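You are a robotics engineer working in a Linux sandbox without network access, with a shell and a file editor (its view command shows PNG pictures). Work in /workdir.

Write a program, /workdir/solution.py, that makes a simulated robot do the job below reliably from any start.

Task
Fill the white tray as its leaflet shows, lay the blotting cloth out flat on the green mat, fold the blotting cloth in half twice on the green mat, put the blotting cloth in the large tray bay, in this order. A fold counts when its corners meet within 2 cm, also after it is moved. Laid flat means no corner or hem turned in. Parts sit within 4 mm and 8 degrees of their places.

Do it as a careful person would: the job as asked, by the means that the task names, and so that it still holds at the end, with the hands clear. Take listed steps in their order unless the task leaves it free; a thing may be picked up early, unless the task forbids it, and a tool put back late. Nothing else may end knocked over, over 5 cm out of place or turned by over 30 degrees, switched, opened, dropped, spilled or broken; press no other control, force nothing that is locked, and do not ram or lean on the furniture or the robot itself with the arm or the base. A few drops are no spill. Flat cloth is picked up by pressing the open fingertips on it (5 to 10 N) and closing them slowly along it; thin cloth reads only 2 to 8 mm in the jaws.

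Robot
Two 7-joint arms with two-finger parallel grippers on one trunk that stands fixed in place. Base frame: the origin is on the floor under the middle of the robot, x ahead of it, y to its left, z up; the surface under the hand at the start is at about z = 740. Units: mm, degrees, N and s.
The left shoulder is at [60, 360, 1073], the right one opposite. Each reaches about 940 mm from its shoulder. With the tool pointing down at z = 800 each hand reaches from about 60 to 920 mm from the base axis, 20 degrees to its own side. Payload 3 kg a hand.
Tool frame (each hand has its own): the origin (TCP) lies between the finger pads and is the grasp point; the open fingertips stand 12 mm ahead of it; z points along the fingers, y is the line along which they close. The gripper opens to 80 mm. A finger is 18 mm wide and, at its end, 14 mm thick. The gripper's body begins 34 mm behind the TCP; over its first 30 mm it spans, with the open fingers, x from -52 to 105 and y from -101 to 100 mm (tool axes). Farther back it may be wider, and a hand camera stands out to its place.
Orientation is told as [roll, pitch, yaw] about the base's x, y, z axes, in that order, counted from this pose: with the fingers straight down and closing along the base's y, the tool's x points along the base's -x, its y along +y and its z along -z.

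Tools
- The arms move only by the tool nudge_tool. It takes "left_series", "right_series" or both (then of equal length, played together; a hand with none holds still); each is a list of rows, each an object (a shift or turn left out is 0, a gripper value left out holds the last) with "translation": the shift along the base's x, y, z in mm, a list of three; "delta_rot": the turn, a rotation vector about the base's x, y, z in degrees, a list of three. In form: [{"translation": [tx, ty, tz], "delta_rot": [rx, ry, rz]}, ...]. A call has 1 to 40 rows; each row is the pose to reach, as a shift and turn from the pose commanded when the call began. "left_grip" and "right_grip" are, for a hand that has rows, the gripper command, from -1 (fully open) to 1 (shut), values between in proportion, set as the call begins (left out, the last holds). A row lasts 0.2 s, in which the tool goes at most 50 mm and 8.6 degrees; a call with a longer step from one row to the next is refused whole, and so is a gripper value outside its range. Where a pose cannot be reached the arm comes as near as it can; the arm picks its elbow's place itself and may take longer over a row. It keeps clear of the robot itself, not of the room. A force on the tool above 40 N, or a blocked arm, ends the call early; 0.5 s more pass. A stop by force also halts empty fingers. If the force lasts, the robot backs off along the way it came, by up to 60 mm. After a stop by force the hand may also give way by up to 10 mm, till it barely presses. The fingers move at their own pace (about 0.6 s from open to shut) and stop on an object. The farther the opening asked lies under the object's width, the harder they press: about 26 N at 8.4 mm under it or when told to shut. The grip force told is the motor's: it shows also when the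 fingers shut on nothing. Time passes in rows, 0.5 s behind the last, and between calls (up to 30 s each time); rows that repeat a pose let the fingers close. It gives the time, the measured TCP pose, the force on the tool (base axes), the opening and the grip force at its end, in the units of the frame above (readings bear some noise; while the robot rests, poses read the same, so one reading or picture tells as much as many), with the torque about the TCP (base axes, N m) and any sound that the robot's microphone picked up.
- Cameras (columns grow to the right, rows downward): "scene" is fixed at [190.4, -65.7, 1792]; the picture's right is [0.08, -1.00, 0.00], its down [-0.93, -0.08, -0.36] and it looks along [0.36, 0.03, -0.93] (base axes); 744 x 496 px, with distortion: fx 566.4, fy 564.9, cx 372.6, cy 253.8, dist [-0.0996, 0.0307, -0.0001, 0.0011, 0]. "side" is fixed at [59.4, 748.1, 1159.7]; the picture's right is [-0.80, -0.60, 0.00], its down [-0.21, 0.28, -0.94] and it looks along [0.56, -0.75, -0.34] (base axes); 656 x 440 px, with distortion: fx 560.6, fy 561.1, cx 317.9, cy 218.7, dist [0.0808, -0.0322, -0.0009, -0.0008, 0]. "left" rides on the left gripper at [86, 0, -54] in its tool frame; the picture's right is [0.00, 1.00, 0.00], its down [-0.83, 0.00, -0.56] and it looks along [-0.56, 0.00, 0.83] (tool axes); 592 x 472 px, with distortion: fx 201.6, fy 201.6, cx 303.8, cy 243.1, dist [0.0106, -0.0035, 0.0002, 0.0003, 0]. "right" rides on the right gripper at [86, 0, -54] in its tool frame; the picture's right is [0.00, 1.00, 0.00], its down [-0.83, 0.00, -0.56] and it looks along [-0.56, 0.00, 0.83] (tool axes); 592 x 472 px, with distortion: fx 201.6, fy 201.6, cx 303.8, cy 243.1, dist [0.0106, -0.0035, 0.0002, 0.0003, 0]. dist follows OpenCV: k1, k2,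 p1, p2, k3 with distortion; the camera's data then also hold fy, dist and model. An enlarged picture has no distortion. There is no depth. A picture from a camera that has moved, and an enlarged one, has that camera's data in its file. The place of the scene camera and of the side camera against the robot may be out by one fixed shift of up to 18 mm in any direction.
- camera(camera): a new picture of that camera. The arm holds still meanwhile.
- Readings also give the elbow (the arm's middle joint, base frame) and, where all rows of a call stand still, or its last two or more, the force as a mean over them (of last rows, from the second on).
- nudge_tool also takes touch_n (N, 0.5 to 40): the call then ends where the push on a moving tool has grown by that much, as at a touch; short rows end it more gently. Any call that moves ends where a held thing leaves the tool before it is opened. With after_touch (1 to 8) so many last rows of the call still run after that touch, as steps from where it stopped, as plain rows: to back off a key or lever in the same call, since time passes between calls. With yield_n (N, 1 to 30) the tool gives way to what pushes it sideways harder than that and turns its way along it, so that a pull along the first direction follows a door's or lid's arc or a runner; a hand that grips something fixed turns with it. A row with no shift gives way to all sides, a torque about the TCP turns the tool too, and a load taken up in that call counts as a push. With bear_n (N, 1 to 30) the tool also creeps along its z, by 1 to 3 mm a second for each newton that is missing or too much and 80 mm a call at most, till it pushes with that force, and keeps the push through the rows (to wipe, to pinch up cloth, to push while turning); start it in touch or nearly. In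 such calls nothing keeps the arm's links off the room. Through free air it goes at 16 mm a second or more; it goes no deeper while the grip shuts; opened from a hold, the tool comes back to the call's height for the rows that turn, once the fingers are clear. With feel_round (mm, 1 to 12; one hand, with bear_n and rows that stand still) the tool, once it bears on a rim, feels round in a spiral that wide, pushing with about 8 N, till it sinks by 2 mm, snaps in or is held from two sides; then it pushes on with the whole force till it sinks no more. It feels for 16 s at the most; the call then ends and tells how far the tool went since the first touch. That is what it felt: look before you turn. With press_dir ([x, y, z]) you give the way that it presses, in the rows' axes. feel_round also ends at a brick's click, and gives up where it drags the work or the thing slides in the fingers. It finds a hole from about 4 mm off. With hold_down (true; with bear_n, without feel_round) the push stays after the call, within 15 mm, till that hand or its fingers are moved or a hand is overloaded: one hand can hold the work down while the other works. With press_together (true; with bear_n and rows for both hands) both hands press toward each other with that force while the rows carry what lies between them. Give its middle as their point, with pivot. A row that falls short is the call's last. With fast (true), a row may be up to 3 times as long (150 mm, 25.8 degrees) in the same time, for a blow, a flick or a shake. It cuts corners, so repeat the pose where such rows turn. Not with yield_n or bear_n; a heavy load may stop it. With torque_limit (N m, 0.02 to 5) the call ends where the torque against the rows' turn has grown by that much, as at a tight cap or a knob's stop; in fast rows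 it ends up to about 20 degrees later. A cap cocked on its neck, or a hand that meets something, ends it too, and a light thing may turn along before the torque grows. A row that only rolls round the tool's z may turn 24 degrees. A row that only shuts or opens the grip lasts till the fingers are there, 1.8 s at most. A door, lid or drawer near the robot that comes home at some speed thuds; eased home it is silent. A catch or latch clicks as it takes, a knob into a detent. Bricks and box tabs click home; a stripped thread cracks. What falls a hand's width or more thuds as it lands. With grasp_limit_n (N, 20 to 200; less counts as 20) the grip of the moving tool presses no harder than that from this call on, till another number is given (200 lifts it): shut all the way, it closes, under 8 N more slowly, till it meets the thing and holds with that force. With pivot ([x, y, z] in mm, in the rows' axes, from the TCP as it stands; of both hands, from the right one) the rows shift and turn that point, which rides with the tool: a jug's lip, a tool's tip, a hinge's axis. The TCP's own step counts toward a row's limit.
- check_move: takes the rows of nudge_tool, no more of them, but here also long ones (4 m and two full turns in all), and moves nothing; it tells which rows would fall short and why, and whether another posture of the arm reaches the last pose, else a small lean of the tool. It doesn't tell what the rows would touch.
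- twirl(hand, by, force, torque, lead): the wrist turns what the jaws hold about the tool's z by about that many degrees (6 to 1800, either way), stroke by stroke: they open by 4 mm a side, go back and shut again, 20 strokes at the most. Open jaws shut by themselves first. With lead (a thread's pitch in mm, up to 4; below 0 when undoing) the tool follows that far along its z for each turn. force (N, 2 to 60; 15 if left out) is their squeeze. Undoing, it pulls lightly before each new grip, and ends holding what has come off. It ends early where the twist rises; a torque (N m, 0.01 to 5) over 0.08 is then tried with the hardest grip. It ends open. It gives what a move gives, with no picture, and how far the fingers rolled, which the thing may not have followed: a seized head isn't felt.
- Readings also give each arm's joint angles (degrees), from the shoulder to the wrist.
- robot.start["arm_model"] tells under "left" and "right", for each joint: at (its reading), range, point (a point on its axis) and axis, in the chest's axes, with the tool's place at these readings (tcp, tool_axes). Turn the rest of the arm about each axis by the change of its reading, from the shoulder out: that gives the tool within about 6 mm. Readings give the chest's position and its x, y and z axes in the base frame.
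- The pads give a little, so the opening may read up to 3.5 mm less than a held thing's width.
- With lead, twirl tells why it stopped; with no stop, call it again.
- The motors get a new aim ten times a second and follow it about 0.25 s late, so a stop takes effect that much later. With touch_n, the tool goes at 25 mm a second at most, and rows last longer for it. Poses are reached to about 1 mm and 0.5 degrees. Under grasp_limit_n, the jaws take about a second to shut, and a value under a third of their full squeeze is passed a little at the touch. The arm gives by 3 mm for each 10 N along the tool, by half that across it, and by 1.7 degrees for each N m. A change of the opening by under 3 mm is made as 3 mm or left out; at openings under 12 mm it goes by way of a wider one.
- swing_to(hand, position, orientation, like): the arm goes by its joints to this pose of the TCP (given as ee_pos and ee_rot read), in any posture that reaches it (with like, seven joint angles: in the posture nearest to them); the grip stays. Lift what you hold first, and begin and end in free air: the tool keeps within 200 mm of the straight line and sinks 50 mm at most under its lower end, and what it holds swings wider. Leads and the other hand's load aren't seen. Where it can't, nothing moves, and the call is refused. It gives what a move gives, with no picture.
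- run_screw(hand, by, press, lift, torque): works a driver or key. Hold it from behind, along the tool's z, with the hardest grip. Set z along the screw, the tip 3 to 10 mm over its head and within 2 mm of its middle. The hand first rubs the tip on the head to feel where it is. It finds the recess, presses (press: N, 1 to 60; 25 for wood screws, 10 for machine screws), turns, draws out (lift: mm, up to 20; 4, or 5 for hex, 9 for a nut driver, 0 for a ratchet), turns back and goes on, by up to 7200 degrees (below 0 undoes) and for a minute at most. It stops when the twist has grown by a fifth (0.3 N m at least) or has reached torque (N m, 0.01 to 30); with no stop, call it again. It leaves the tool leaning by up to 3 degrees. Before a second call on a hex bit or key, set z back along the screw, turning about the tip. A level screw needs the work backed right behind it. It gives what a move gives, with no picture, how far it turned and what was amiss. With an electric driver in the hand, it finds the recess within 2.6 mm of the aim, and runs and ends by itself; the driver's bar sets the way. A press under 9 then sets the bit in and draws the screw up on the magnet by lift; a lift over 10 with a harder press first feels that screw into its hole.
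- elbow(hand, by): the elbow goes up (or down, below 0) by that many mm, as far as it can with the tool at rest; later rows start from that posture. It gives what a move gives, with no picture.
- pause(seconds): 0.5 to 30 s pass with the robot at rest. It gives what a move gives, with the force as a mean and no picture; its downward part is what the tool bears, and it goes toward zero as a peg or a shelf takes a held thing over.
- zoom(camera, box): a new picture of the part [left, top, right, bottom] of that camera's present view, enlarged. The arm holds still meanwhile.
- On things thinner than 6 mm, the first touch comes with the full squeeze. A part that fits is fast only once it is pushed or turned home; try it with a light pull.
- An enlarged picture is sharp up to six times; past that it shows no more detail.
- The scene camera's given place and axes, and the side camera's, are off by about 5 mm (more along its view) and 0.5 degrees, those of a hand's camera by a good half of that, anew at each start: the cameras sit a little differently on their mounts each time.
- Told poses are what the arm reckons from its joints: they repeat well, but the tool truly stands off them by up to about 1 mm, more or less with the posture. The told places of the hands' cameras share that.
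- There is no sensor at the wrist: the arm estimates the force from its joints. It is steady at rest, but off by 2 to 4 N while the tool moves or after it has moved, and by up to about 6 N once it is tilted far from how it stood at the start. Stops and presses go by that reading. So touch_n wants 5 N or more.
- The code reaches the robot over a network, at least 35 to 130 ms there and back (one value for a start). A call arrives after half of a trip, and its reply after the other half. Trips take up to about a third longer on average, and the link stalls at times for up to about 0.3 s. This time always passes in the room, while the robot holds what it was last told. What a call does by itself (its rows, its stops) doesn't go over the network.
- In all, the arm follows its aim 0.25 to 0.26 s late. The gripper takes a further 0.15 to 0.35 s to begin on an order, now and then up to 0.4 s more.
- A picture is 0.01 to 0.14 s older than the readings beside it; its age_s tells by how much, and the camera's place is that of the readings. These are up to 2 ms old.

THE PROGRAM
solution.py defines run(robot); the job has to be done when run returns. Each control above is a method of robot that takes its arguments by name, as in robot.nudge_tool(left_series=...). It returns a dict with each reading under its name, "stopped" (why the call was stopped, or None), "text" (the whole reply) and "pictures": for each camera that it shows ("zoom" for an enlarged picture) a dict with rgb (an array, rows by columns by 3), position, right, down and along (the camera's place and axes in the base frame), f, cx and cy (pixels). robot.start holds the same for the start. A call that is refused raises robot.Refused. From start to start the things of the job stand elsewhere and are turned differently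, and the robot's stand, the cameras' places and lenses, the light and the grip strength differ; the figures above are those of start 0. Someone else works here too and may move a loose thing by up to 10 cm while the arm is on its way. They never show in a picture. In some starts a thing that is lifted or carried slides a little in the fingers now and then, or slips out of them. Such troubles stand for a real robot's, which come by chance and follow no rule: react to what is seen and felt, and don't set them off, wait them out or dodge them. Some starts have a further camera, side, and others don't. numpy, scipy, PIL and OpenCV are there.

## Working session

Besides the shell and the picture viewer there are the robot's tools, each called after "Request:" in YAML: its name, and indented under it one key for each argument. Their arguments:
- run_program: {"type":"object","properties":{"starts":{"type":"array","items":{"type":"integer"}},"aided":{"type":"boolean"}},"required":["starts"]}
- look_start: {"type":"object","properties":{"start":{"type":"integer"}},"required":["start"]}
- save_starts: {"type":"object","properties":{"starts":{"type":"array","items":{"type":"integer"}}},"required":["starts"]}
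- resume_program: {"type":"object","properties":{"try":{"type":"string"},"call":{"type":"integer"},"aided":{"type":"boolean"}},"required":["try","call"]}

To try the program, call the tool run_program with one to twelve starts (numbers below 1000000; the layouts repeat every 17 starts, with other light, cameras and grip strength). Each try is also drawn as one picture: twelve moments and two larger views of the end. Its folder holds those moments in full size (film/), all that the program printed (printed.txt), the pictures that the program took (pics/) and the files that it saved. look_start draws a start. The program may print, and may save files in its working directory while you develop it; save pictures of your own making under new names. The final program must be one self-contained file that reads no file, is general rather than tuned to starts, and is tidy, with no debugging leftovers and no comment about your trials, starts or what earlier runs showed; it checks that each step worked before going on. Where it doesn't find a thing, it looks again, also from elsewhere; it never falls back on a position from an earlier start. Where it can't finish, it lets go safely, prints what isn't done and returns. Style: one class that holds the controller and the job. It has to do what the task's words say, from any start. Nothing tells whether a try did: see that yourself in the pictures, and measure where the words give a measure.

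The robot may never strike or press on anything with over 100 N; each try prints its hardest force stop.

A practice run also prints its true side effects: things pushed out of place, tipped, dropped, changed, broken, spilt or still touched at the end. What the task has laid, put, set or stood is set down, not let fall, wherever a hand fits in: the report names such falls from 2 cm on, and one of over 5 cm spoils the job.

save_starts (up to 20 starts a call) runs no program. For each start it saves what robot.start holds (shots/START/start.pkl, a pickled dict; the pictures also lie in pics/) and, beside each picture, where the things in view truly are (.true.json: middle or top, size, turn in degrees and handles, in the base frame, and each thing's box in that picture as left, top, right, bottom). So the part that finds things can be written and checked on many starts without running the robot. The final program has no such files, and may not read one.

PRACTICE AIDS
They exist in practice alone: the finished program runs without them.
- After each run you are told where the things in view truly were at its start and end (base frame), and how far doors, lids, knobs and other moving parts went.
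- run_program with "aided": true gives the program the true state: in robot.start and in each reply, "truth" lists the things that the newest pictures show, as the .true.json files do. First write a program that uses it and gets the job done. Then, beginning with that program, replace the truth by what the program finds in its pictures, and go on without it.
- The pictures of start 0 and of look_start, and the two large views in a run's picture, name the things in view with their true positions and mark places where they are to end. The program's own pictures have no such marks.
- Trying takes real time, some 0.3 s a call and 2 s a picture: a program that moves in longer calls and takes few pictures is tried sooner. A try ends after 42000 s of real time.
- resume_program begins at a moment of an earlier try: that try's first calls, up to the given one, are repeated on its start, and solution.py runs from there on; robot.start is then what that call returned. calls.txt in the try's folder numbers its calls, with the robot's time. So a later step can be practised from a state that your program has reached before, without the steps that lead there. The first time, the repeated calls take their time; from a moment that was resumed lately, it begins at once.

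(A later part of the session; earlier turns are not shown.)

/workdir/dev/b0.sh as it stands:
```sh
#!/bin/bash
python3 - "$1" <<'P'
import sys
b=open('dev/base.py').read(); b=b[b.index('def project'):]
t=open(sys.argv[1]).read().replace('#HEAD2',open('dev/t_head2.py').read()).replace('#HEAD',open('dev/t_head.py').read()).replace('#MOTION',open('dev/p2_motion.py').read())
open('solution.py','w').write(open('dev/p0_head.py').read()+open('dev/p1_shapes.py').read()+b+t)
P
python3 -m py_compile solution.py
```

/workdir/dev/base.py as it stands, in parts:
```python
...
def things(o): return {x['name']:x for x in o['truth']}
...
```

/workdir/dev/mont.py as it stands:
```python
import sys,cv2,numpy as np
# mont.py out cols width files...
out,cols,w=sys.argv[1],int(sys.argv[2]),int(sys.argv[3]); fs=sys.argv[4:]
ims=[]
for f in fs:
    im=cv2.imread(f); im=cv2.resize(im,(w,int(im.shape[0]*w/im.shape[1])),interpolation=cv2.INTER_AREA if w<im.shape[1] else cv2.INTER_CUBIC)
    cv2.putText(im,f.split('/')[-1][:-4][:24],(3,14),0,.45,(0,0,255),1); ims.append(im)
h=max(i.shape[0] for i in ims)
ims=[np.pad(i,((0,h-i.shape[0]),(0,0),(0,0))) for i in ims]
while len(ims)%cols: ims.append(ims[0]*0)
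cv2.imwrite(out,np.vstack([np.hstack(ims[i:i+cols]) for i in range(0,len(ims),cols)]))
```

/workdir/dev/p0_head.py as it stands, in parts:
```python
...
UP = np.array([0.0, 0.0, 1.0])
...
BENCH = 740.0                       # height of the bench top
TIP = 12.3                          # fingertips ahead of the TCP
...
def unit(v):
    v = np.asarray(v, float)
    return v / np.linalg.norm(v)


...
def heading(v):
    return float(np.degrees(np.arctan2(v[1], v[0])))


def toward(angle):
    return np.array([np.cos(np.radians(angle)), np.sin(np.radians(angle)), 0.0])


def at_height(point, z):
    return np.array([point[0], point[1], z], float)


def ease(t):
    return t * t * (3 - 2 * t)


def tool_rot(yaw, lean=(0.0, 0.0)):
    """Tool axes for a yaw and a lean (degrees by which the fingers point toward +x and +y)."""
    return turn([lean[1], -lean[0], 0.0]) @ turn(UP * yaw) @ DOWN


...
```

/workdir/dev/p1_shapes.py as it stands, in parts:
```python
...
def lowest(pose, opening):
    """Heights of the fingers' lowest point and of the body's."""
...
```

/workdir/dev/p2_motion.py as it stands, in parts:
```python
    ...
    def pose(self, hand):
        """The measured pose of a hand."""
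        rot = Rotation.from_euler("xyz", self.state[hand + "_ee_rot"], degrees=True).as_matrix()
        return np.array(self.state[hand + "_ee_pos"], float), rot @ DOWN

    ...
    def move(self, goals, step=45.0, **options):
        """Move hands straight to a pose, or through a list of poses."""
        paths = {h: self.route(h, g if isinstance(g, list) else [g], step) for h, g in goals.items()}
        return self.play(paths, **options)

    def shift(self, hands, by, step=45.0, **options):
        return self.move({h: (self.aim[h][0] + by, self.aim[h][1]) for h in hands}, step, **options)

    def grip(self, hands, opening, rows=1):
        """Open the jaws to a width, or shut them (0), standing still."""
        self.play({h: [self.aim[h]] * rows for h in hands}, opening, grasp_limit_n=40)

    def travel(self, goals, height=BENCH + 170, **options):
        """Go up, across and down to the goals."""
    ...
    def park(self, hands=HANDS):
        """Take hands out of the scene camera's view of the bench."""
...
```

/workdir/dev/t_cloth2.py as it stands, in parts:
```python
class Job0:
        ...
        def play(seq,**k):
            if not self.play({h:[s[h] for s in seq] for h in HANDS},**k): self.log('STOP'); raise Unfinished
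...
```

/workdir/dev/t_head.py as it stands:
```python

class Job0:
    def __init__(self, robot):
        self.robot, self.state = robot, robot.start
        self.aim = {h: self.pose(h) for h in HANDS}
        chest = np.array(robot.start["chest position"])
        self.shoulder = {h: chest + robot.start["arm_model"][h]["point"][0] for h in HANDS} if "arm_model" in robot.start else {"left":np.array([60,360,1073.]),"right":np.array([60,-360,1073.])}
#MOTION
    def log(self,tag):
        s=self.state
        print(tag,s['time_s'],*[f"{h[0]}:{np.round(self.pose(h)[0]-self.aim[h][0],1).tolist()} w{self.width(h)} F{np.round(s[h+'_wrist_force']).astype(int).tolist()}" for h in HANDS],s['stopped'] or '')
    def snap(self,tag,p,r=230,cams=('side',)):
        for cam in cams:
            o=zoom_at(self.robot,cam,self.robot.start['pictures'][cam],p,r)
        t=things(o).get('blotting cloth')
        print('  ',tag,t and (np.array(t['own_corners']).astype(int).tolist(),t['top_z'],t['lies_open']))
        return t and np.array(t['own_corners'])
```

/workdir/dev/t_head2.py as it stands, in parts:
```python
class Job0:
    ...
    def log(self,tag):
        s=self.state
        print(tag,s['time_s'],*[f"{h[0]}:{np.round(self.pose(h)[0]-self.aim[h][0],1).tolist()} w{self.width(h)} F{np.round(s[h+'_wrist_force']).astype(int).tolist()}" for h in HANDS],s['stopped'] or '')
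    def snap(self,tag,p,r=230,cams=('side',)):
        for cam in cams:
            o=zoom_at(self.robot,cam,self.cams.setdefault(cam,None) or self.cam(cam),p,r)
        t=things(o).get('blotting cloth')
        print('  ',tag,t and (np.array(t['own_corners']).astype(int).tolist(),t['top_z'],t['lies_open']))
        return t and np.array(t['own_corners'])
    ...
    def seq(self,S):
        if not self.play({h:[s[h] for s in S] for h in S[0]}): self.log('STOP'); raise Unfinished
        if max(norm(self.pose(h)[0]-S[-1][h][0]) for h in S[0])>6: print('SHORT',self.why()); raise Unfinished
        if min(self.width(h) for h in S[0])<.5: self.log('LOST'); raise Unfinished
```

View /tmp/a.png

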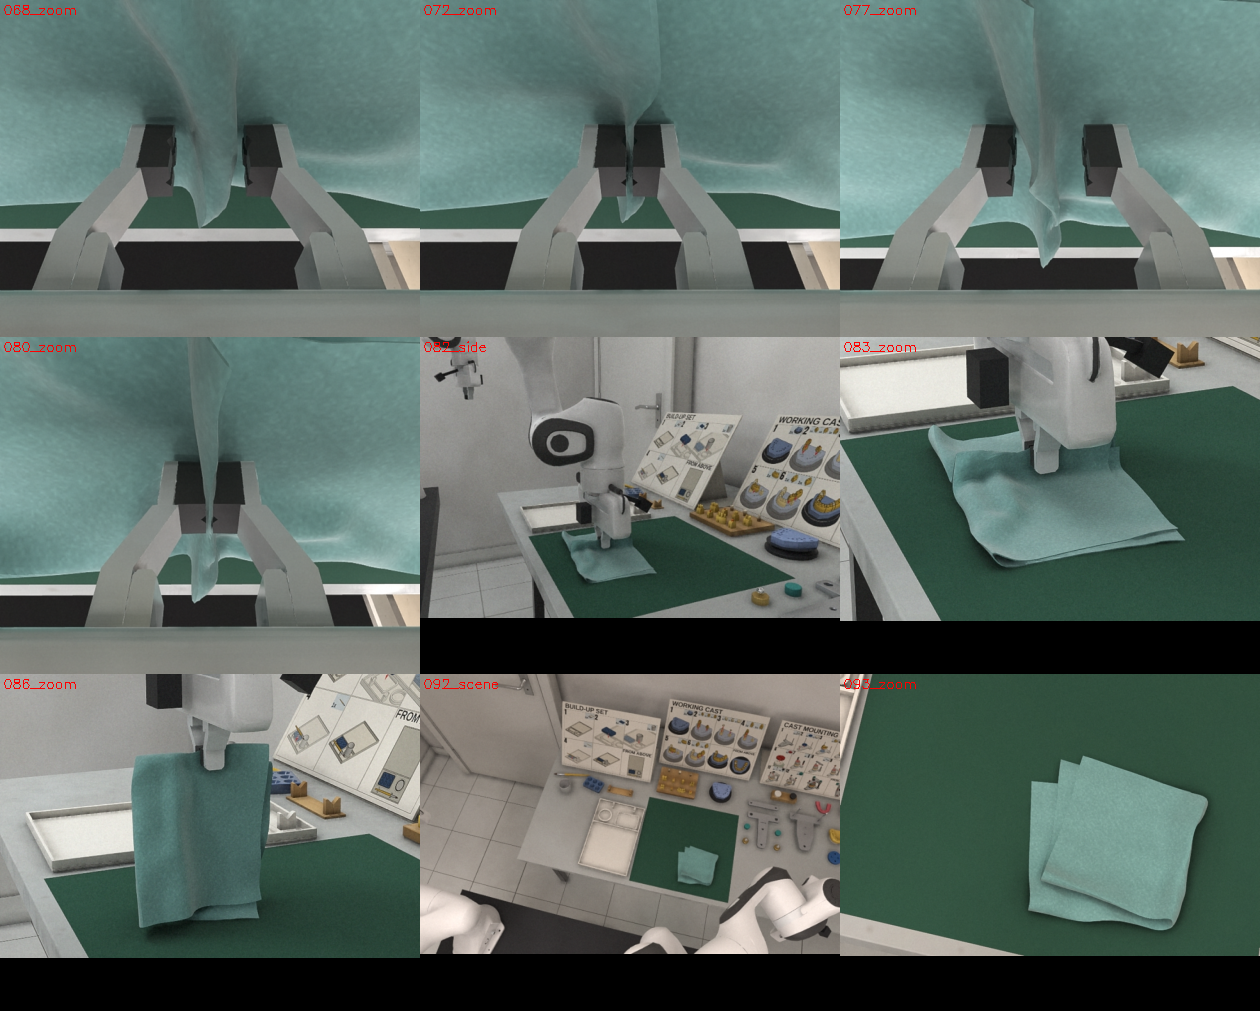

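```bash
cd /workdir; python3 - <<'E'
import cv2,numpy as np
a=cv2.imread('runs/018_start10/pics/083_zoom.png'); b=cv2.imread('runs/018_start10/pics/093_zoom.png'); print(a.shape,b.shape)
h,w=a.shape[:2]; a=a[int(h*.25):int(h*.85),int(w*.18):int(w*.85)]
h,w=b.shape[:2]; b=b[int(h*.25):int(h*.95),int(w*.42):int(w*.92)]
f=lambda i:cv2.resize(cv2.convertScaleAbs(i,alpha=2.2,beta=-110),(int(i.shape[1]*520/i.shape[0]),520),interpolation=cv2.INTER_CUBIC)
cv2.imwrite('/tmp/a.png',np.hstack([f(a),f(b)]))
E
python3 -c "import mujoco" 2>&1 | tail -1; cat runs/013_start10/calls.txt | sed -n '1,60p' | cut -c1-110
```

```text
(444, 656, 3) (500, 744, 3)
1 2.9 s nudge_tool
2 3.0 s camera
3 6.7 s nudge_tool
4 8.1 s nudge_tool
5 8.9 s nudge_tool
6 14.5 s nudge_tool
7 15.5 s nudge_tool
8 17.9 s nudge_tool
9 18.0 s zoom
10 25.8 s nudge_tool
11 27.2 s nudge_tool
12 28.0 s nudge_tool
13 29.9 s nudge_tool
14 30.9 s nudge_tool
15 34.3 s nudge_tool
16 34.4 s zoom
17 42.0 s nudge_tool
18 47.2 s nudge_tool
19 48.0 s nudge_tool
20 50.1 s nudge_tool
21 52.5 s nudge_tool
22 57.2 s nudge_tool
23 57.3 s zoom
24 60.5 s nudge_tool
25 65.6 s nudge_tool
26 67.0 s nudge_tool
27 67.8 s nudge_tool
28 73.4 s nudge_tool
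29 74.4 s nudge_tool
30 77.0 s nudge_tool
31 77.2 s camera
32 77.3 s zoom
33 81.7 s nudge_tool
34 81.9 s zoom
35 83.5 s nudge_tool
36 83.7 s zoom
37 85.5 s nudge_tool
38 90.2 s nudge_tool
39 90.3 s camera
40 90.5 s zoom
41 93.9 s nudge_tool
42 95.3 s nudge_tool
43 96.1 s nudge_tool
44 101.7 s nudge_tool
45 102.7 s nudge_tool
46 105.3 s nudge_tool
47 105.4 s zoom
48 109.8 s nudge_tool
49 110.0 s zoom
50 111.5 s nudge_tool
51 111.7 s zoom
52 113.5 s nudge_tool
53 116.0 s nudge_tool
54 116.2 s zoom
55 118.8 s nudge_tool
56 120.2 s nudge_tool
57 121.0 s nudge_tool
58 122.4 s nudge_tool
59 123.4 s nudge_tool
60 123.5 s zoom
```

View /tmp/a.png

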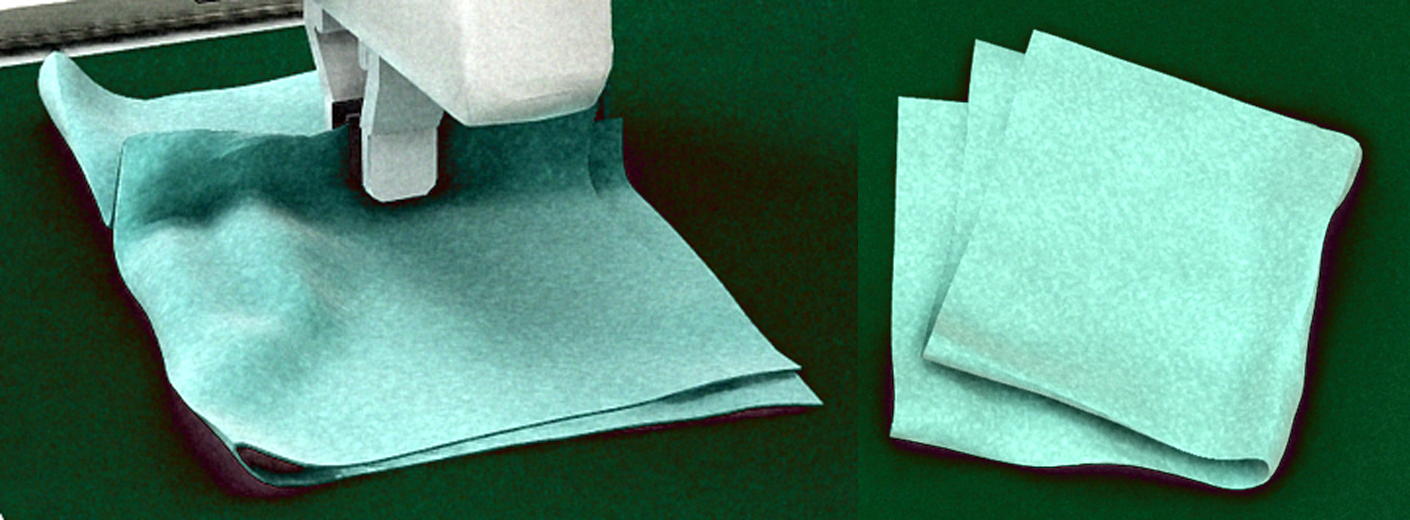

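```bash
cd /workdir; cat > dev/t_fold2.py <<'E'
#HEAD2
    def view(self,h): self.robot.zoom(camera=h,box=[164,150,444,400])
    def butt(self,h,edge,inward,yaw,w,layers,tilt):
        rot=tool_rot(yaw,-inward[:2]*0+inward[:2]*tilt)
        p=edge+inward*(w/2-3-TIP*np.sin(np.radians(tilt))); z=BENCH-lowest((p*0,rot),w)[0]
        self.travel({h:(at_height(p,z+12),rot)},opening=w)
        self.move({h:(at_height(p,z-2),rot)},4); self.move({h:(at_height(p,self.pose(h)[0][2]-3),rot)},4); self.log('down'); self.view(h)
        a=self.aim[h][0]
        self.play({h:[(a+inward*(w/2-2)*k,rot) for k in (0.1,.45,.8,1,1,1)]},0,grasp_limit_n=40); self.grip([h],0,2); self.log('shut'); self.view(h)
    def run(self):
        C=np.array(things(self.robot.start)['blotting cloth']['own_corners'],float); h='right'; ctr=C.mean(0)-[60,0,0]
        L,R=(C[0]+C[1])/2,(C[2]+C[3])/2; t=unit(at_height(L-R,0)); ang=heading(t); n=toward(ang-90); w=42; z=BENCH+TIP
        print(C.tolist())
        Rm=min(C[2],C[3],key=lambda c:c@t); e=R+t*((Rm-R)@t)-n*55
        self.butt(h,e,t,ang+90,w,2,3)
        rot=tool_rot(ang+90); a=at_height(self.aim[h][0],z+6); end=at_height(L-n*55-t*(w-3-10),z+14)
        S=[{h:(a+k*(end-a)+UP*80*np.sin(np.pi*k)**.8,rot)} for k in ease(np.arange(1,21)/20).clip(0,1-1e-9)]
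        self.seq(S[:10]); self.snap('mid',ctr+UP*30,140,('side',)); self.seq(S[10:]); self.view(h); self.snap('held',ctr+t*60,110,('side',))
        self.grip([h],40,3); self.view(h)
        self.move({h:(at_height(end,z+8),rot)},6); self.shift([h],t*30,6); self.view(h); self.shift([h],t*35,6); self.view(h)
        self.shift([h],UP*40,15); self.park()
        C=self.snap('fold2',ctr+t*60,130,('scene',))
def run(robot):
    try: Job0(robot).run()
    except Unfinished: pass
E
bash dev/b0.sh dev/t_fold2.py
cat > dev/last.sh <<'E'
#!/bin/bash
# last.sh n cols width [run dir]: montage of the last n zooms of the newest run
d=${4:-$(ls -d runs/* | tail -1)}; python3 dev/mont.py /tmp/a.png $2 $3 $(ls $d/pics/*zoom.png | tail -$1)
E
```

```text
(no output)
```

Request:
resume_program:
  try: "013_start10"
  call: 40
  aided: true

```text
start 10: the program ran to its end; ended at 119 s after 24 calls; force stops 0; side effects: none; picture: runs/019_start10/film.png
truly, at the start (base frame, mm): build-up tray middle [529.0, -44.0, 752.0], turned 89.0 degrees; welled mixing plate middle [750.0, 101.0, 747.0], turned -105.0 degrees; rinsing cup middle [703.0, 217.0, 765.0], turned 73.0 degrees; build-up brush middle [779.0, 215.0, 744.0], turned 101.0 degrees; blotting cloth middle [522.0, 196.0, 742.0], its own corners [[376.0, 233.0, 741.0], [398.0, 106.0, 741.0], [655.0, 98.0, 741.0], [606.0, 127.0, 752.0]], 59% lying open; green mat top [555.0, -355.0, 740.0], turned -90.0 degrees; large tray bay top [475.0, -43.0, 744.0], turned 89.0 degrees; premolar section middle [800.0, -203.0, 762.0], turned -90.0 degrees; premolar die middle [800.0, -244.0, 760.0], turned -90.0 degrees; wooden brush rest middle [745.0, -23.0, 752.0], turned -90.0 degrees; incisor section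 middle [801.0, -286.0, 763.0], turned -90.0 degrees; molar die middle [800.0, -328.0, 760.0], turned -90.0 degrees
truly, at the end (base frame, mm): build-up tray middle [534.0, 1.0, 752.0], turned 85.0 degrees; welled mixing plate middle [750.0, 101.0, 747.0], turned -105.0 degrees; rinsing cup middle [703.0, 217.0, 765.0], turned 73.0 degrees; build-up brush middle [779.0, 215.0, 744.0], turned 101.0 degrees; blotting cloth middle [486.0, -235.0, 744.0], its own corners [[550.0, -180.0, 741.0], [549.0, -175.0, 741.0], [549.0, -178.0, 751.0], [553.0, -164.0, 741.0]], 28% lying open; green mat top [555.0, -355.0, 740.0], turned -90.0 degrees; large tray bay top [480.0, 6.0, 744.0], turned 85.0 degrees
[[551.0, -172.0, 742.0], [551.0, -167.0, 741.0], [553.0, -448.0, 741.0], [555.0, -444.0, 742.0]]
down 97.9 l:[-0.5, 0.5, 0.2] w24.1 F[0, 0, 0] r:[0.2, 0.3, 2.8] w42.1 F[-3, 1, 8] 
shut 100.8 l:[-0.4, 0.5, 0.2] w24.1 F[0, -1, 0] r:[0.4, -0.1, 2.8] w2.5 F[-1, -1, 7] 
   mid ([[550, -181, 743], [549, -175, 741], [539, -305, 809], [541, -331, 827]], 845.0, 0.29)
   held ([[550, -181, 742], [549, -175, 741], [541, -211, 745], [544, -215, 768]], 769.0, 0.24)
   fold2 ([[550, -180, 741], [549, -175, 741], [549, -178, 751], [553, -164, 741]], 765.0, 0.28)
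```

```bash
cd /workdir; bash dev/last.sh 9 3 440
```

```text
(no output)
```

View /tmp/a.png

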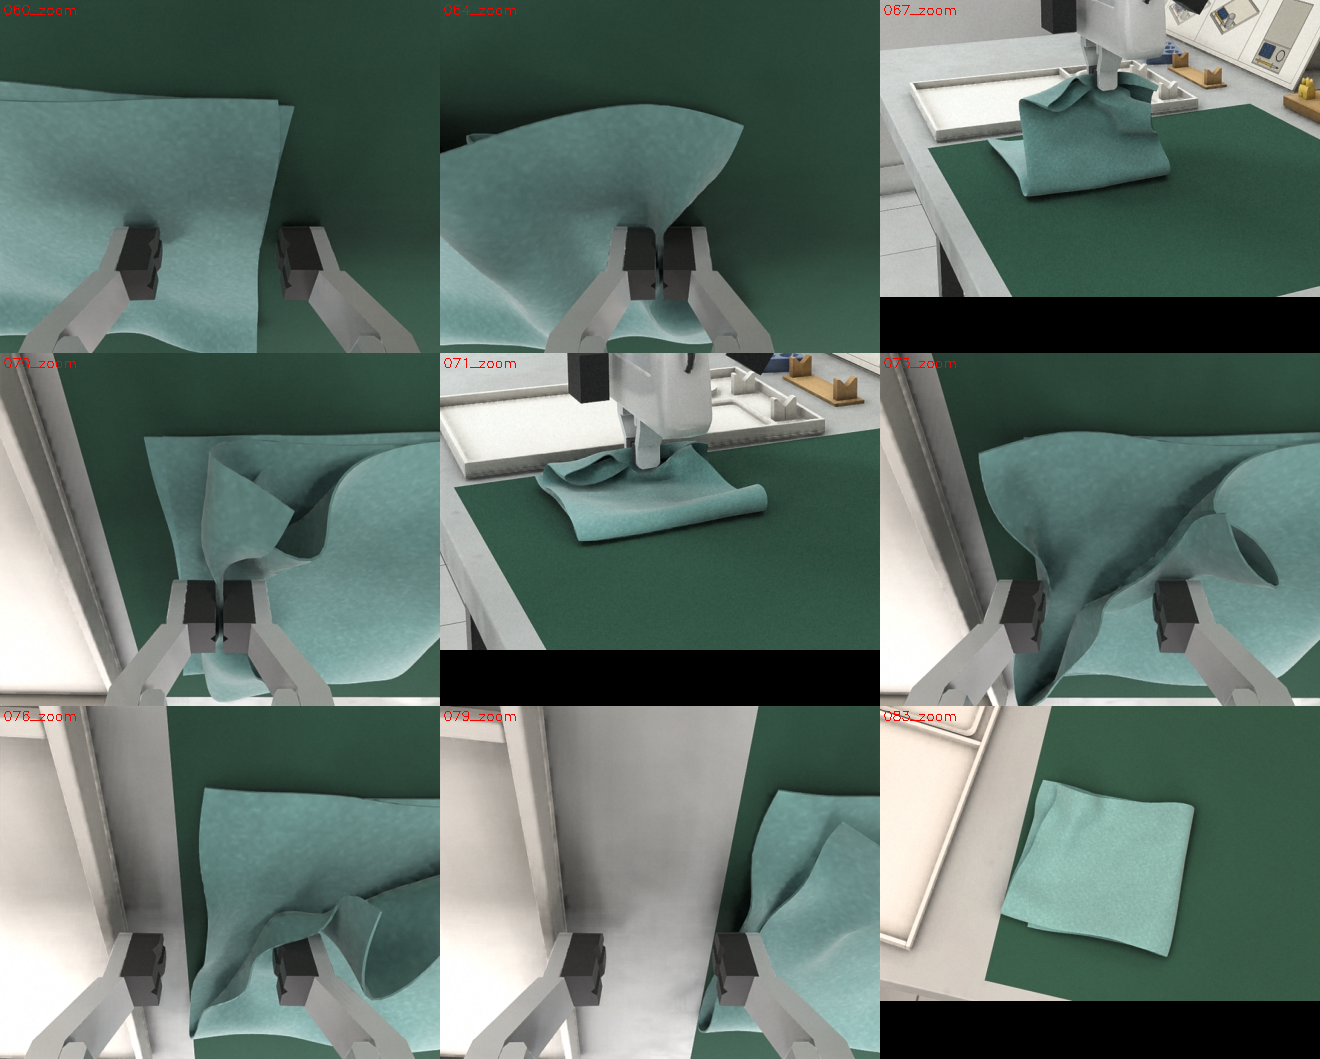

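```bash
cd /workdir
cat > dev/t_pack.py <<'E'
#HEAD2
    def view(self,h): self.robot.zoom(camera=h,box=[164,150,444,400])
    def butt(self,h,edge,inward,yaw,w,layers,tilt):
        rot=tool_rot(yaw,-inward[:2]*0+inward[:2]*tilt)
        p=edge+inward*(w/2-3-TIP*np.sin(np.radians(tilt))); z=BENCH-lowest((p*0,rot),w)[0]
        self.travel({h:(at_height(p,z+16),rot)},opening=w)
        self.move({h:(at_height(p,z-2),rot)},4); self.move({h:(at_height(p,self.pose(h)[0][2]-3),rot)},4); self.log('down'); self.view(h)
        a=self.aim[h][0]
        self.play({h:[(a+inward*(w/2-2)*k,rot) for k in (0.1,.45,.8,1,1,1)]},0,grasp_limit_n=40); self.grip([h],0,2); self.log('shut'); self.view(h)
    def run(self):
        C=np.array(things(self.robot.start)['blotting cloth']['own_corners'],float); h='right'
        t=toward(90); ang=90; w=44; z=BENCH+TIP; e=np.array([487,-311,740.]); ctr=np.array([480,6,744.])
        self.butt(h,e,t,ang+90,w,4,3); rot=tool_rot(ang+90); a=self.aim[h][0]; hang=115
        self.seq([{h:(at_height(a+t*60*k*k,z+6+k*(hang+45)),rot)} for k in ease(np.arange(1,13)/12)])
        self.snap('up',self.aim[h][0]-UP*70,130,('side',))
        end=ctr-t*(hang-67); rot=tool_rot(175); t=toward(85)
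        def P(s,zz): return {h:(at_height(end+t*s,z+4+zz),rot)}
        a=self.aim[h][0]; b=P(hang+25,hang+30)[h][0]
        self.seq([{h:(a+k*(b-a),rot)} for k in ease(np.arange(1,13)/12)]+[P(hang+25,hang+30)]*2)
        self.seq([P((hang+25)*(1-k),12+(hang+18)*(1-k)) for k in np.arange(1,17)/16]); self.view(h); self.snap('held',ctr,110,('side',))
        self.grip([h],24,3); self.view(h)
        self.shift([h],-t*40,6); self.view(h)
        self.shift([h],UP*60,15); self.park()
        C=self.snap('moved',ctr,150,('scene',))
def run(robot):
    try: Job0(robot).run()
    except Unfinished: pass
E
bash dev/b0.sh dev/t_pack.py; tail -2 runs/019_start10/calls.txt
```

```text
63 119.1 s camera
64 119.2 s zoom
```

Request:
resume_program:
  try: "019_start10"
  call: 64
  aided: true

```text
start 10: the program ran to its end; ended at 149 s after 22 calls; force stops 0; side effects: none; picture: runs/020_start10/film.png
truly, at the start (base frame, mm): build-up tray middle [529.0, -44.0, 752.0], turned 89.0 degrees; welled mixing plate middle [750.0, 101.0, 747.0], turned -105.0 degrees; rinsing cup middle [703.0, 217.0, 765.0], turned 73.0 degrees; build-up brush middle [779.0, 215.0, 744.0], turned 101.0 degrees; blotting cloth middle [522.0, 196.0, 742.0], its own corners [[376.0, 233.0, 741.0], [398.0, 106.0, 741.0], [655.0, 98.0, 741.0], [606.0, 127.0, 752.0]], 59% lying open; green mat top [555.0, -355.0, 740.0], turned -90.0 degrees; large tray bay top [475.0, -43.0, 744.0], turned 89.0 degrees; premolar section middle [800.0, -203.0, 762.0], turned -90.0 degrees; premolar die middle [800.0, -244.0, 760.0], turned -90.0 degrees; wooden brush rest middle [745.0, -23.0, 752.0], turned -90.0 degrees; incisor section middle [801.0, -286.0, 763.0], turned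 -90.0 degrees; molar die middle [800.0, -328.0, 760.0], turned -90.0 degrees
truly, at the end (base frame, mm): build-up tray middle [534.0, 1.0, 752.0], turned 85.0 degrees; welled mixing plate middle [750.0, 101.0, 747.0], turned -105.0 degrees; rinsing cup middle [703.0, 217.0, 765.0], turned 73.0 degrees; build-up brush middle [779.0, 215.0, 744.0], turned 101.0 degrees; blotting cloth middle [480.0, -1.0, 748.0], its own corners [[561.0, 56.0, 746.0], [559.0, 50.0, 745.0], [535.0, 66.0, 750.0], [525.0, 78.0, 745.0]], 28% lying open; green mat top [555.0, -355.0, 740.0], turned -90.0 degrees; large tray bay top [480.0, 6.0, 744.0], turned 85.0 degrees
down 126.0 l:[-0.1, 0.0, 0.0] w24.1 F[1, -1, 0] r:[0.8, -0.3, 2.9] w43.6 F[1, 0, 9] 
shut 129.0 l:[-0.1, 0.0, 0.1] w24.1 F[0, 0, 0] r:[1.3, -0.5, 3.2] w5.8 F[0, -4, 8] 
   up ([[559, -202, 801], [549, -212, 790], [546, -187, 811], [526, -186, 787]], 927.0, 0.09)
   held ([[561, 56, 745], [559, 48, 745], [539, 64, 751], [523, 79, 745]], 780.0, 0.25)
   moved ([[561, 56, 746], [559, 50, 745], [535, 66, 750], [525, 78, 745]], 764.0, 0.28)
```

```bash
cd /workdir; bash dev/last.sh 8 4 340
```

```text
(no output)
```

View /tmp/a.png

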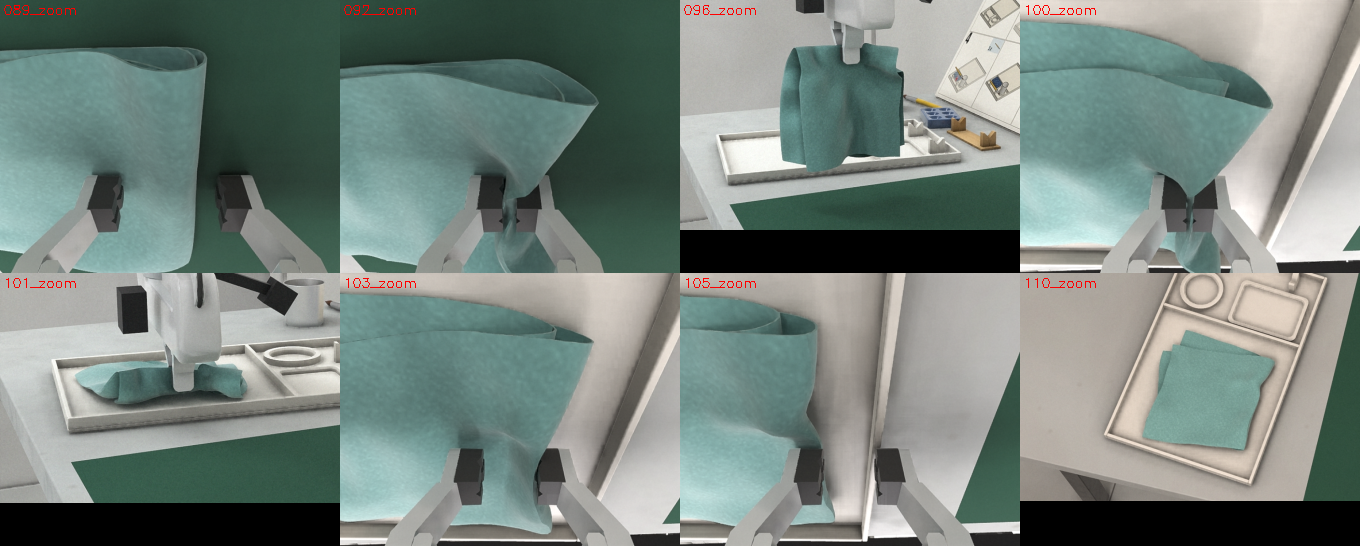

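```bash
cd /workdir; python3 - <<'E'
s=open('dev/t_pack.py').read()
a=s.index("        t=toward(90); ang=90; w=44"); b=s.index("def run(robot)")
s=s[:a]+'''        t=toward(90); ang=90; w=46; z=BENCH+TIP; e=np.array([510,-166,740.]); ctr=np.array([480,6,744.])
        self.butt(h,e,-t,ang+90,w,4,3); rot=tool_rot(ang+90); a=self.aim[h][0]
        t2=toward(85); end=at_height(ctr+t2*(67-34)+toward(-5)*24,z+17); a=at_height(a,z+6)
        S=[{h:(a+k*(end-a)+UP*50*min(1,k*4,(1-k)*3.5),tool_rot(180-5*k))} for k in ease(np.arange(1,25)/24)]
        self.seq(S[:12]); self.snap('mid',self.aim[h][0]-t*50,130,('side',)); self.view(h); self.seq(S[12:]); self.log('there'); self.view(h); self.snap('held',ctr,110,('side',))
        self.grip([h],24,3); self.view(h)
        self.shift([h],t2*45,6)
        self.shift([h],UP*60,15); self.park()
        C=self.snap('moved',ctr,150,('scene',))
'''+s[b:]
open('dev/t_pack.py','w').write(s)
E
bash dev/b0.sh dev/t_pack.py
```

```text
(no output)
```

Request:
resume_program:
  try: "019_start10"
  call: 64
  aided: true

```text
start 10: the program ran to its end; ended at 146 s after 21 calls; force stops 0; side effects: none; picture: runs/021_start10/film.png
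truly, at the start (base frame, mm): build-up tray middle [529.0, -44.0, 752.0], turned 89.0 degrees; welled mixing plate middle [750.0, 101.0, 747.0], turned -105.0 degrees; rinsing cup middle [703.0, 217.0, 765.0], turned 73.0 degrees; build-up brush middle [779.0, 215.0, 744.0], turned 101.0 degrees; blotting cloth middle [522.0, 196.0, 742.0], its own corners [[376.0, 233.0, 741.0], [398.0, 106.0, 741.0], [655.0, 98.0, 741.0], [606.0, 127.0, 752.0]], 59% lying open; green mat top [555.0, -355.0, 740.0], turned -90.0 degrees; large tray bay top [475.0, -43.0, 744.0], turned 89.0 degrees; premolar section middle [800.0, -203.0, 762.0], turned -90.0 degrees; premolar die middle [800.0, -244.0, 760.0], turned -90.0 degrees; wooden brush rest middle [745.0, -23.0, 752.0], turned -90.0 degrees; incisor section middle [801.0, -286.0, 763.0], turned -90.0 degrees; molar die middle [800.0, -328.0, 760.0], turned -90.0 degrees
truly, at the end (base frame, mm): build-up tray middle [534.0, 1.0, 752.0], turned 85.0 degrees; welled mixing plate middle [750.0, 101.0, 747.0], turned -105.0 degrees; rinsing cup middle [703.0, 217.0, 765.0], turned 73.0 degrees; build-up brush middle [779.0, 215.0, 744.0], turned 101.0 degrees; blotting cloth middle [486.0, -61.0, 748.0], its own corners [[550.0, -185.0, 741.0], [550.0, -187.0, 741.0], [541.0, 76.0, 753.0], [555.0, 61.0, 745.0]], 48% lying open; green mat top [555.0, -355.0, 740.0], turned -90.0 degrees; large tray bay top [480.0, 6.0, 744.0], turned 85.0 degrees
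down 126.0 l:[-0.1, 0.0, 0.1] w24.1 F[1, 0, 0] r:[0.8, 0.6, 3.0] w45.4 F[0, -1, 8] 
shut 129.0 l:[-0.1, 0.1, 0.0] w24.1 F[0, 0, 0] r:[1.1, 0.9, 4.0] w2.9 F[0, 0, 8] 
   mid ([[553, -193, 741], [549, -190, 741], [532, -107, 833], [551, -79, 817]], 833.0, 0.31)
there 135.5 l:[0.0, 0.0, 0.0] w24.1 F[0, 0, -1] r:[0.2, 0.0, 0.1] w2.9 F[0, 0, 1] 
   held ([[551, -184, 741], [550, -187, 741], [530, 14, 788], [546, 50, 773]], 788.0, 0.44)
   moved ([[550, -185, 741], [550, -187, 741], [541, 76, 753], [555, 61, 745]], 769.0, 0.48)
```

```bash
cd /workdir; bash dev/last.sh 8 4 340
```

```text
(no output)
```

View /tmp/a.png

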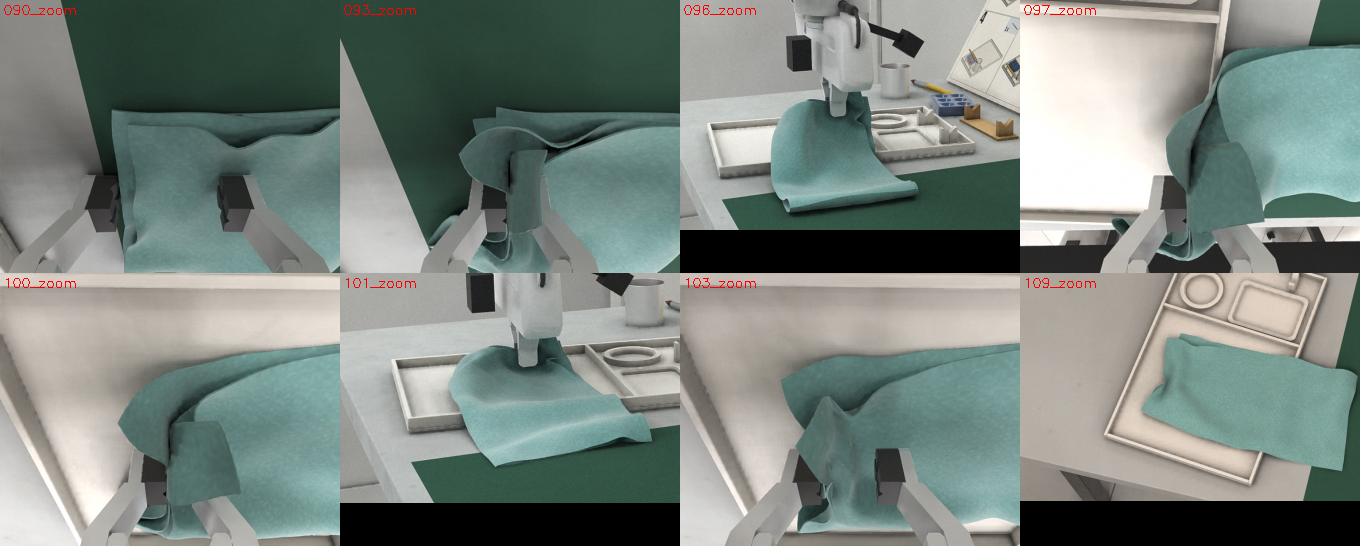

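```bash
cd /workdir
python3 - <<'E'
s=open('dev/t_pack.py').read()
a=s.index("        t=toward(90); ang=90; w=46"); b=s.index("def run(robot)")
s=s[:a]+'''        z=BENCH+TIP; c=np.array([552,-166,740.]); ctr=np.array([480,6,744.]); d=toward(225); rot=tool_rot(225); p=c+d*29
        self.travel({h:(at_height(p,z+16),rot)},opening=80)
        self.move({h:(at_height(p,z-1),rot)},4); self.move({h:(at_height(p,self.pose(h)[0][2]-2),rot)},4); self.log('down'); self.view(h)
        for w in (60,40,20): self.grip([h],w,2); self.view(h)
        self.grip([h],0); self.grip([h],0,2); self.log('shut'); self.view(h)
        a=self.aim[h][0]; hang=160
        self.seq([{h:(at_height(a+d*70*k*k,z+4+k*(hang+30)),rot)} for k in ease(np.arange(1,15)/14)]); self.log('up')
        self.snap('up',self.aim[h][0]-UP*80,140,('side',))
        t=toward(220); rot=tool_rot(220); end=ctr-t*(95-25)
        def P(s,zz): return {h:(at_height(end+t*s,z+4+zz),rot)}
        a=self.aim[h][0]; b=P(hang+15,hang+25)[h][0]
        self.seq([{h:(a+k*(b-a),rot)} for k in ease(np.arange(1,13)/12)]+[P(hang+15,hang+25)]*2)
        self.seq([P((hang+15)*(1-k),12+(hang+13)*(1-k)) for k in np.arange(1,21)/20]); self.log('there'); self.view(h); self.snap('held',ctr,110,('side',))
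        self.grip([h],50,3); self.view(h)
        self.shift([h],UP*60,15); self.park()
        C=self.snap('moved',ctr,150,('scene',))
'''+s[b:]
open('dev/t_pack.py','w').write(s)
E
bash dev/b0.sh dev/t_pack.py
```

```text
(no output)
```

Request:
resume_program:
  try: "019_start10"
  call: 64
  aided: true

```text
start 10: the program ran to its end; ended at 157 s after 26 calls; force stops 0; side effects: none; picture: runs/022_start10/film.png
truly, at the start (base frame, mm): build-up tray middle [529.0, -44.0, 752.0], turned 89.0 degrees; welled mixing plate middle [750.0, 101.0, 747.0], turned -105.0 degrees; rinsing cup middle [703.0, 217.0, 765.0], turned 73.0 degrees; build-up brush middle [779.0, 215.0, 744.0], turned 101.0 degrees; blotting cloth middle [522.0, 196.0, 742.0], its own corners [[376.0, 233.0, 741.0], [398.0, 106.0, 741.0], [655.0, 98.0, 741.0], [606.0, 127.0, 752.0]], 59% lying open; green mat top [555.0, -355.0, 740.0], turned -90.0 degrees; large tray bay top [475.0, -43.0, 744.0], turned 89.0 degrees; premolar section middle [800.0, -203.0, 762.0], turned -90.0 degrees; premolar die middle [800.0, -244.0, 760.0], turned -90.0 degrees; wooden brush rest middle [745.0, -23.0, 752.0], turned -90.0 degrees; incisor section middle [801.0, -286.0, 763.0], turned -90.0 degrees; molar die middle [800.0, -328.0, 760.0], turned -90.0 degrees
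truly, at the end (base frame, mm): build-up tray middle [534.0, 1.0, 752.0], turned 85.0 degrees; welled mixing plate middle [750.0, 101.0, 747.0], turned -105.0 degrees; rinsing cup middle [703.0, 217.0, 765.0], turned 73.0 degrees; build-up brush middle [779.0, 215.0, 744.0], turned 101.0 degrees; blotting cloth middle [487.0, 5.0, 753.0], its own corners [[555.0, 44.0, 746.0], [557.0, 44.0, 744.0], [565.0, 50.0, 754.0], [572.0, 52.0, 750.0]], 26% lying open; green mat top [555.0, -355.0, 740.0], turned -90.0 degrees; large tray bay top [480.0, 6.0, 744.0], turned 85.0 degrees
down 127.1 l:[-0.1, 0.1, 0.0] w24.1 F[0, 0, 0] r:[0.5, 0.7, 2.0] w79.6 F[0, -2, 3] 
shut 135.5 l:[0.0, 0.0, 0.0] w24.1 F[0, 0, 1] r:[0.7, 0.7, 2.4] w3.2 F[0, -1, 5] 
up 139.1 l:[0.1, 0.0, 0.0] w24.1 F[1, -1, 0] r:[0.6, -0.3, 0.1] w3.2 F[1, 0, 0] 
   up ([[486, -233, 935], [489, -230, 934], [494, -233, 980], [498, -216, 952]], 980.0, 0.14)
there 147.3 l:[0.0, 0.0, 0.1] w24.1 F[0, -1, 0] r:[0.3, -0.2, 0.2] w3.2 F[0, 0, 0] 
   held ([[537, 54, 757], [540, 57, 755], [548, 60, 784], [550, 70, 774]], 797.0, 0.23)
   moved ([[555, 44, 746], [557, 44, 744], [565, 50, 754], [572, 52, 750]], 774.0, 0.26)
```

```bash
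cd /workdir; bash dev/last.sh 10 4 340
```

```text
(no output)
```

View /tmp/a.png

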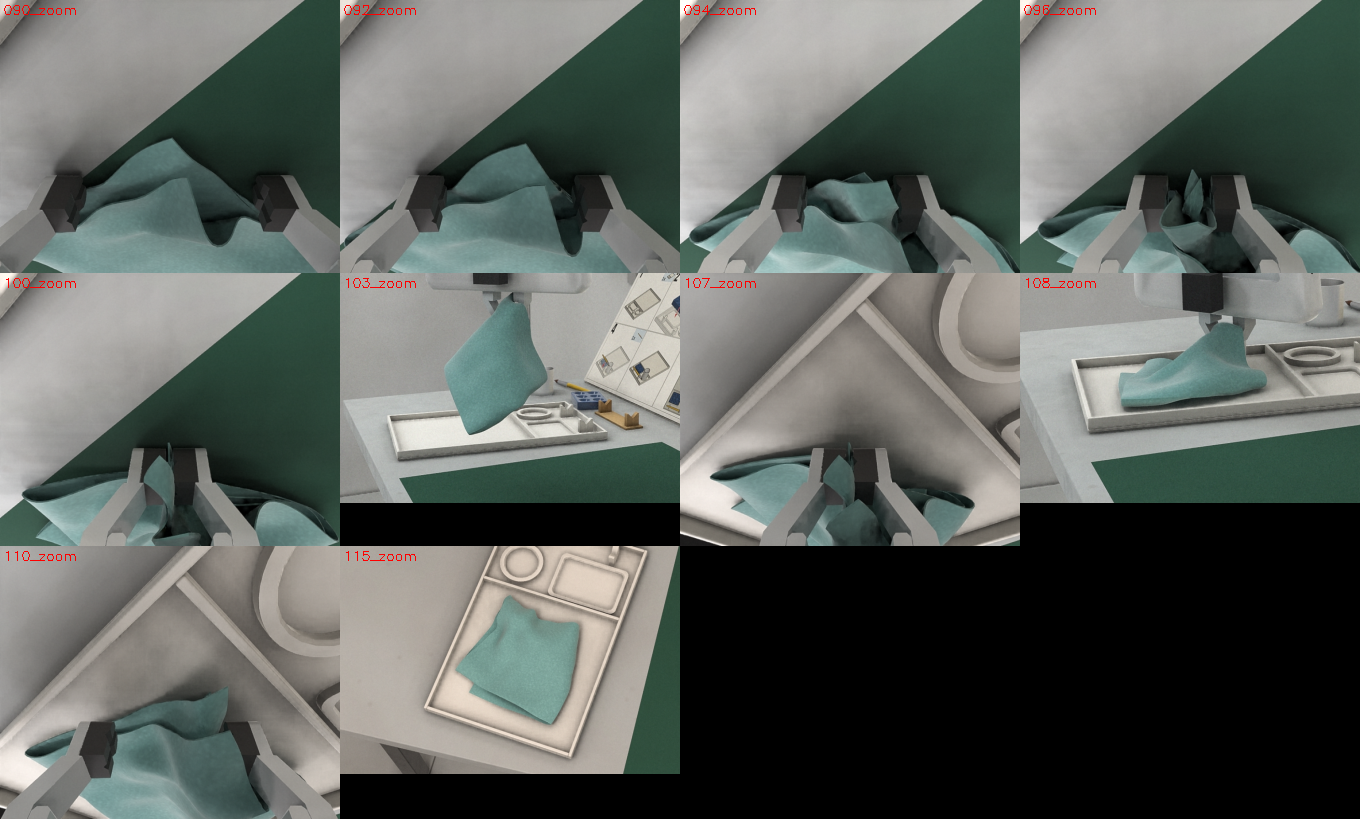

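```bash
cd /workdir
python3 - <<'E'
s=open('dev/t_pack.py').read()
a=s.index("        z=BENCH+TIP; c=np.array"); b=s.index("def run(robot)")
s=s[:a]+'''        ctr=C.mean(0)-[60,0,0]; z=BENCH+TIP; w=40
        L,R=(C[0]+C[1])/2,(C[2]+C[3])/2; t=unit(at_height(L-R,0)); ang=heading(t); n=toward(ang-90)
        Lm=max(C[0],C[1],key=lambda c:c@t); e=L+t*((Lm-L)@t)-n*50
        self.butt(h,e,-t,ang+90,w,2,3)
        rot=tool_rot(ang+90); a=at_height(self.aim[h][0],z+6); end=at_height(R-n*50+t*(w-3-8),z+14)
        S=[{h:(a+k*(end-a)+UP*70*np.sin(np.pi*k),rot)} for k in ease(np.arange(1,21)/20).clip(0,1-1e-9)]
        self.seq(S); self.view(h); self.snap('held',ctr-t*60,110,('side',))
        self.grip([h],40,3); self.view(h)
        self.move({h:(at_height(end,z+8),rot)},6); self.shift([h],-t*65,6)
        self.shift([h],UP*40,15); self.park()
        C=self.snap('fold2',ctr-t*60,130,('scene',))
        M=C.mean(0); e=at_height(M+t*134-n*66,740); w=40; bay=np.array([480,2,744.])
        self.butt(h,e,-t,ang+90,w,4,5); a=self.aim[h][0]
        t2=toward(85); end=at_height(bay+t2*(67-25),z+17); a=at_height(a,z+8)
        S=[{h:(a+k*(end-a)+UP*22*min(1,k*4,(1-k)*5),tool_rot(180-5*k))} for k in ease(np.arange(1,33)/32)]
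        self.seq(S[:20]); self.snap('mid',self.aim[h][0]-t*50,130,('side',)); self.seq(S[20:]); self.log('there'); self.view(h)
        self.grip([h],24,3); self.view(h)
        self.shift([h],t2*35,6)
        self.shift([h],UP*60,15); self.park()
        C=self.snap('moved',bay,150,('scene',))
'''+s[b:]
open('dev/t_pack.py','w').write(s)
E
bash dev/b0.sh dev/t_pack.py
```

```text
(no output)
```

Request:
resume_program:
  try: "013_start10"
  call: 40
  aided: true

```text
start 10: the program ran to its end; ended at 145 s after 36 calls; force stops 0; side effects: none; picture: runs/023_start10/film.png
truly, at the start (base frame, mm): build-up tray middle [529.0, -44.0, 752.0], turned 89.0 degrees; welled mixing plate middle [750.0, 101.0, 747.0], turned -105.0 degrees; rinsing cup middle [703.0, 217.0, 765.0], turned 73.0 degrees; build-up brush middle [779.0, 215.0, 744.0], turned 101.0 degrees; blotting cloth middle [522.0, 196.0, 742.0], its own corners [[376.0, 233.0, 741.0], [398.0, 106.0, 741.0], [655.0, 98.0, 741.0], [606.0, 127.0, 752.0]], 59% lying open; green mat top [555.0, -355.0, 740.0], turned -90.0 degrees; large tray bay top [475.0, -43.0, 744.0], turned 89.0 degrees; premolar section middle [800.0, -203.0, 762.0], turned -90.0 degrees; premolar die middle [800.0, -244.0, 760.0], turned -90.0 degrees; wooden brush rest middle [745.0, -23.0, 752.0], turned -90.0 degrees; incisor section middle [801.0, -286.0, 763.0], turned -90.0 degrees; molar die middle [800.0, -328.0, 760.0], turned -90.0 degrees
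truly, at the end (base frame, mm): build-up tray middle [529.0, -44.0, 752.0], turned 89.0 degrees; welled mixing plate middle [750.0, 101.0, 747.0], turned -105.0 degrees; rinsing cup middle [703.0, 217.0, 765.0], turned 73.0 degrees; build-up brush middle [779.0, 215.0, 744.0], turned 101.0 degrees; blotting cloth middle [499.0, -24.0, 750.0], its own corners [[559.0, -97.0, 749.0], [521.0, 12.0, 744.0], [570.0, -104.0, 751.0], [578.0, -76.0, 757.0]], 30% lying open; green mat top [555.0, -355.0, 740.0], turned -90.0 degrees; large tray bay top [475.0, -43.0, 744.0], turned 89.0 degrees
down 97.9 l:[0.0, 0.1, 0.2] w24.1 F[0, -1, 0] r:[-0.3, 0.1, 2.9] w40.0 F[-3, -1, 8] 
shut 100.9 l:[0.0, 0.1, 0.1] w24.1 F[0, -1, 0] r:[1.0, 1.4, 3.3] w1.8 F[-1, 4, 6] 
   held ([[548, -418, 742], [571, -263, 741], [546, -436, 741], [561, -409, 741]], 788.0, 0.3)
   fold2 ([[547, -422, 742], [570, -248, 741], [546, -437, 741], [560, -409, 741]], 780.0, 0.32)
down 124.5 l:[0.0, 0.1, 0.2] w24.1 F[0, -2, -1] r:[-0.4, 0.4, 2.9] w39.2 F[-2, -2, 9] 
shut 127.5 l:[0.1, 0.1, 0.1] w24.1 F[0, -1, -1] r:[0.0, 0.3, 1.5] w1.4 F[0, 2, 3] 
   mid ([[580, -194, 742], [526, -62, 745], [589, -206, 741], [594, -175, 742]], 797.0, 0.3)
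there 135.4 l:[-0.1, 0.5, 0.1] w24.1 F[0, 0, -1] r:[0.0, 0.8, 0.1] w1.4 F[0, 1, 0] 
   moved ([[559, -97, 749], [521, 12, 744], [570, -104, 751], [578, -76, 757]], 780.0, 0.3)
```

```bash
cd /workdir; bash dev/last.sh 12 4 340
```

```text
(no output)
```

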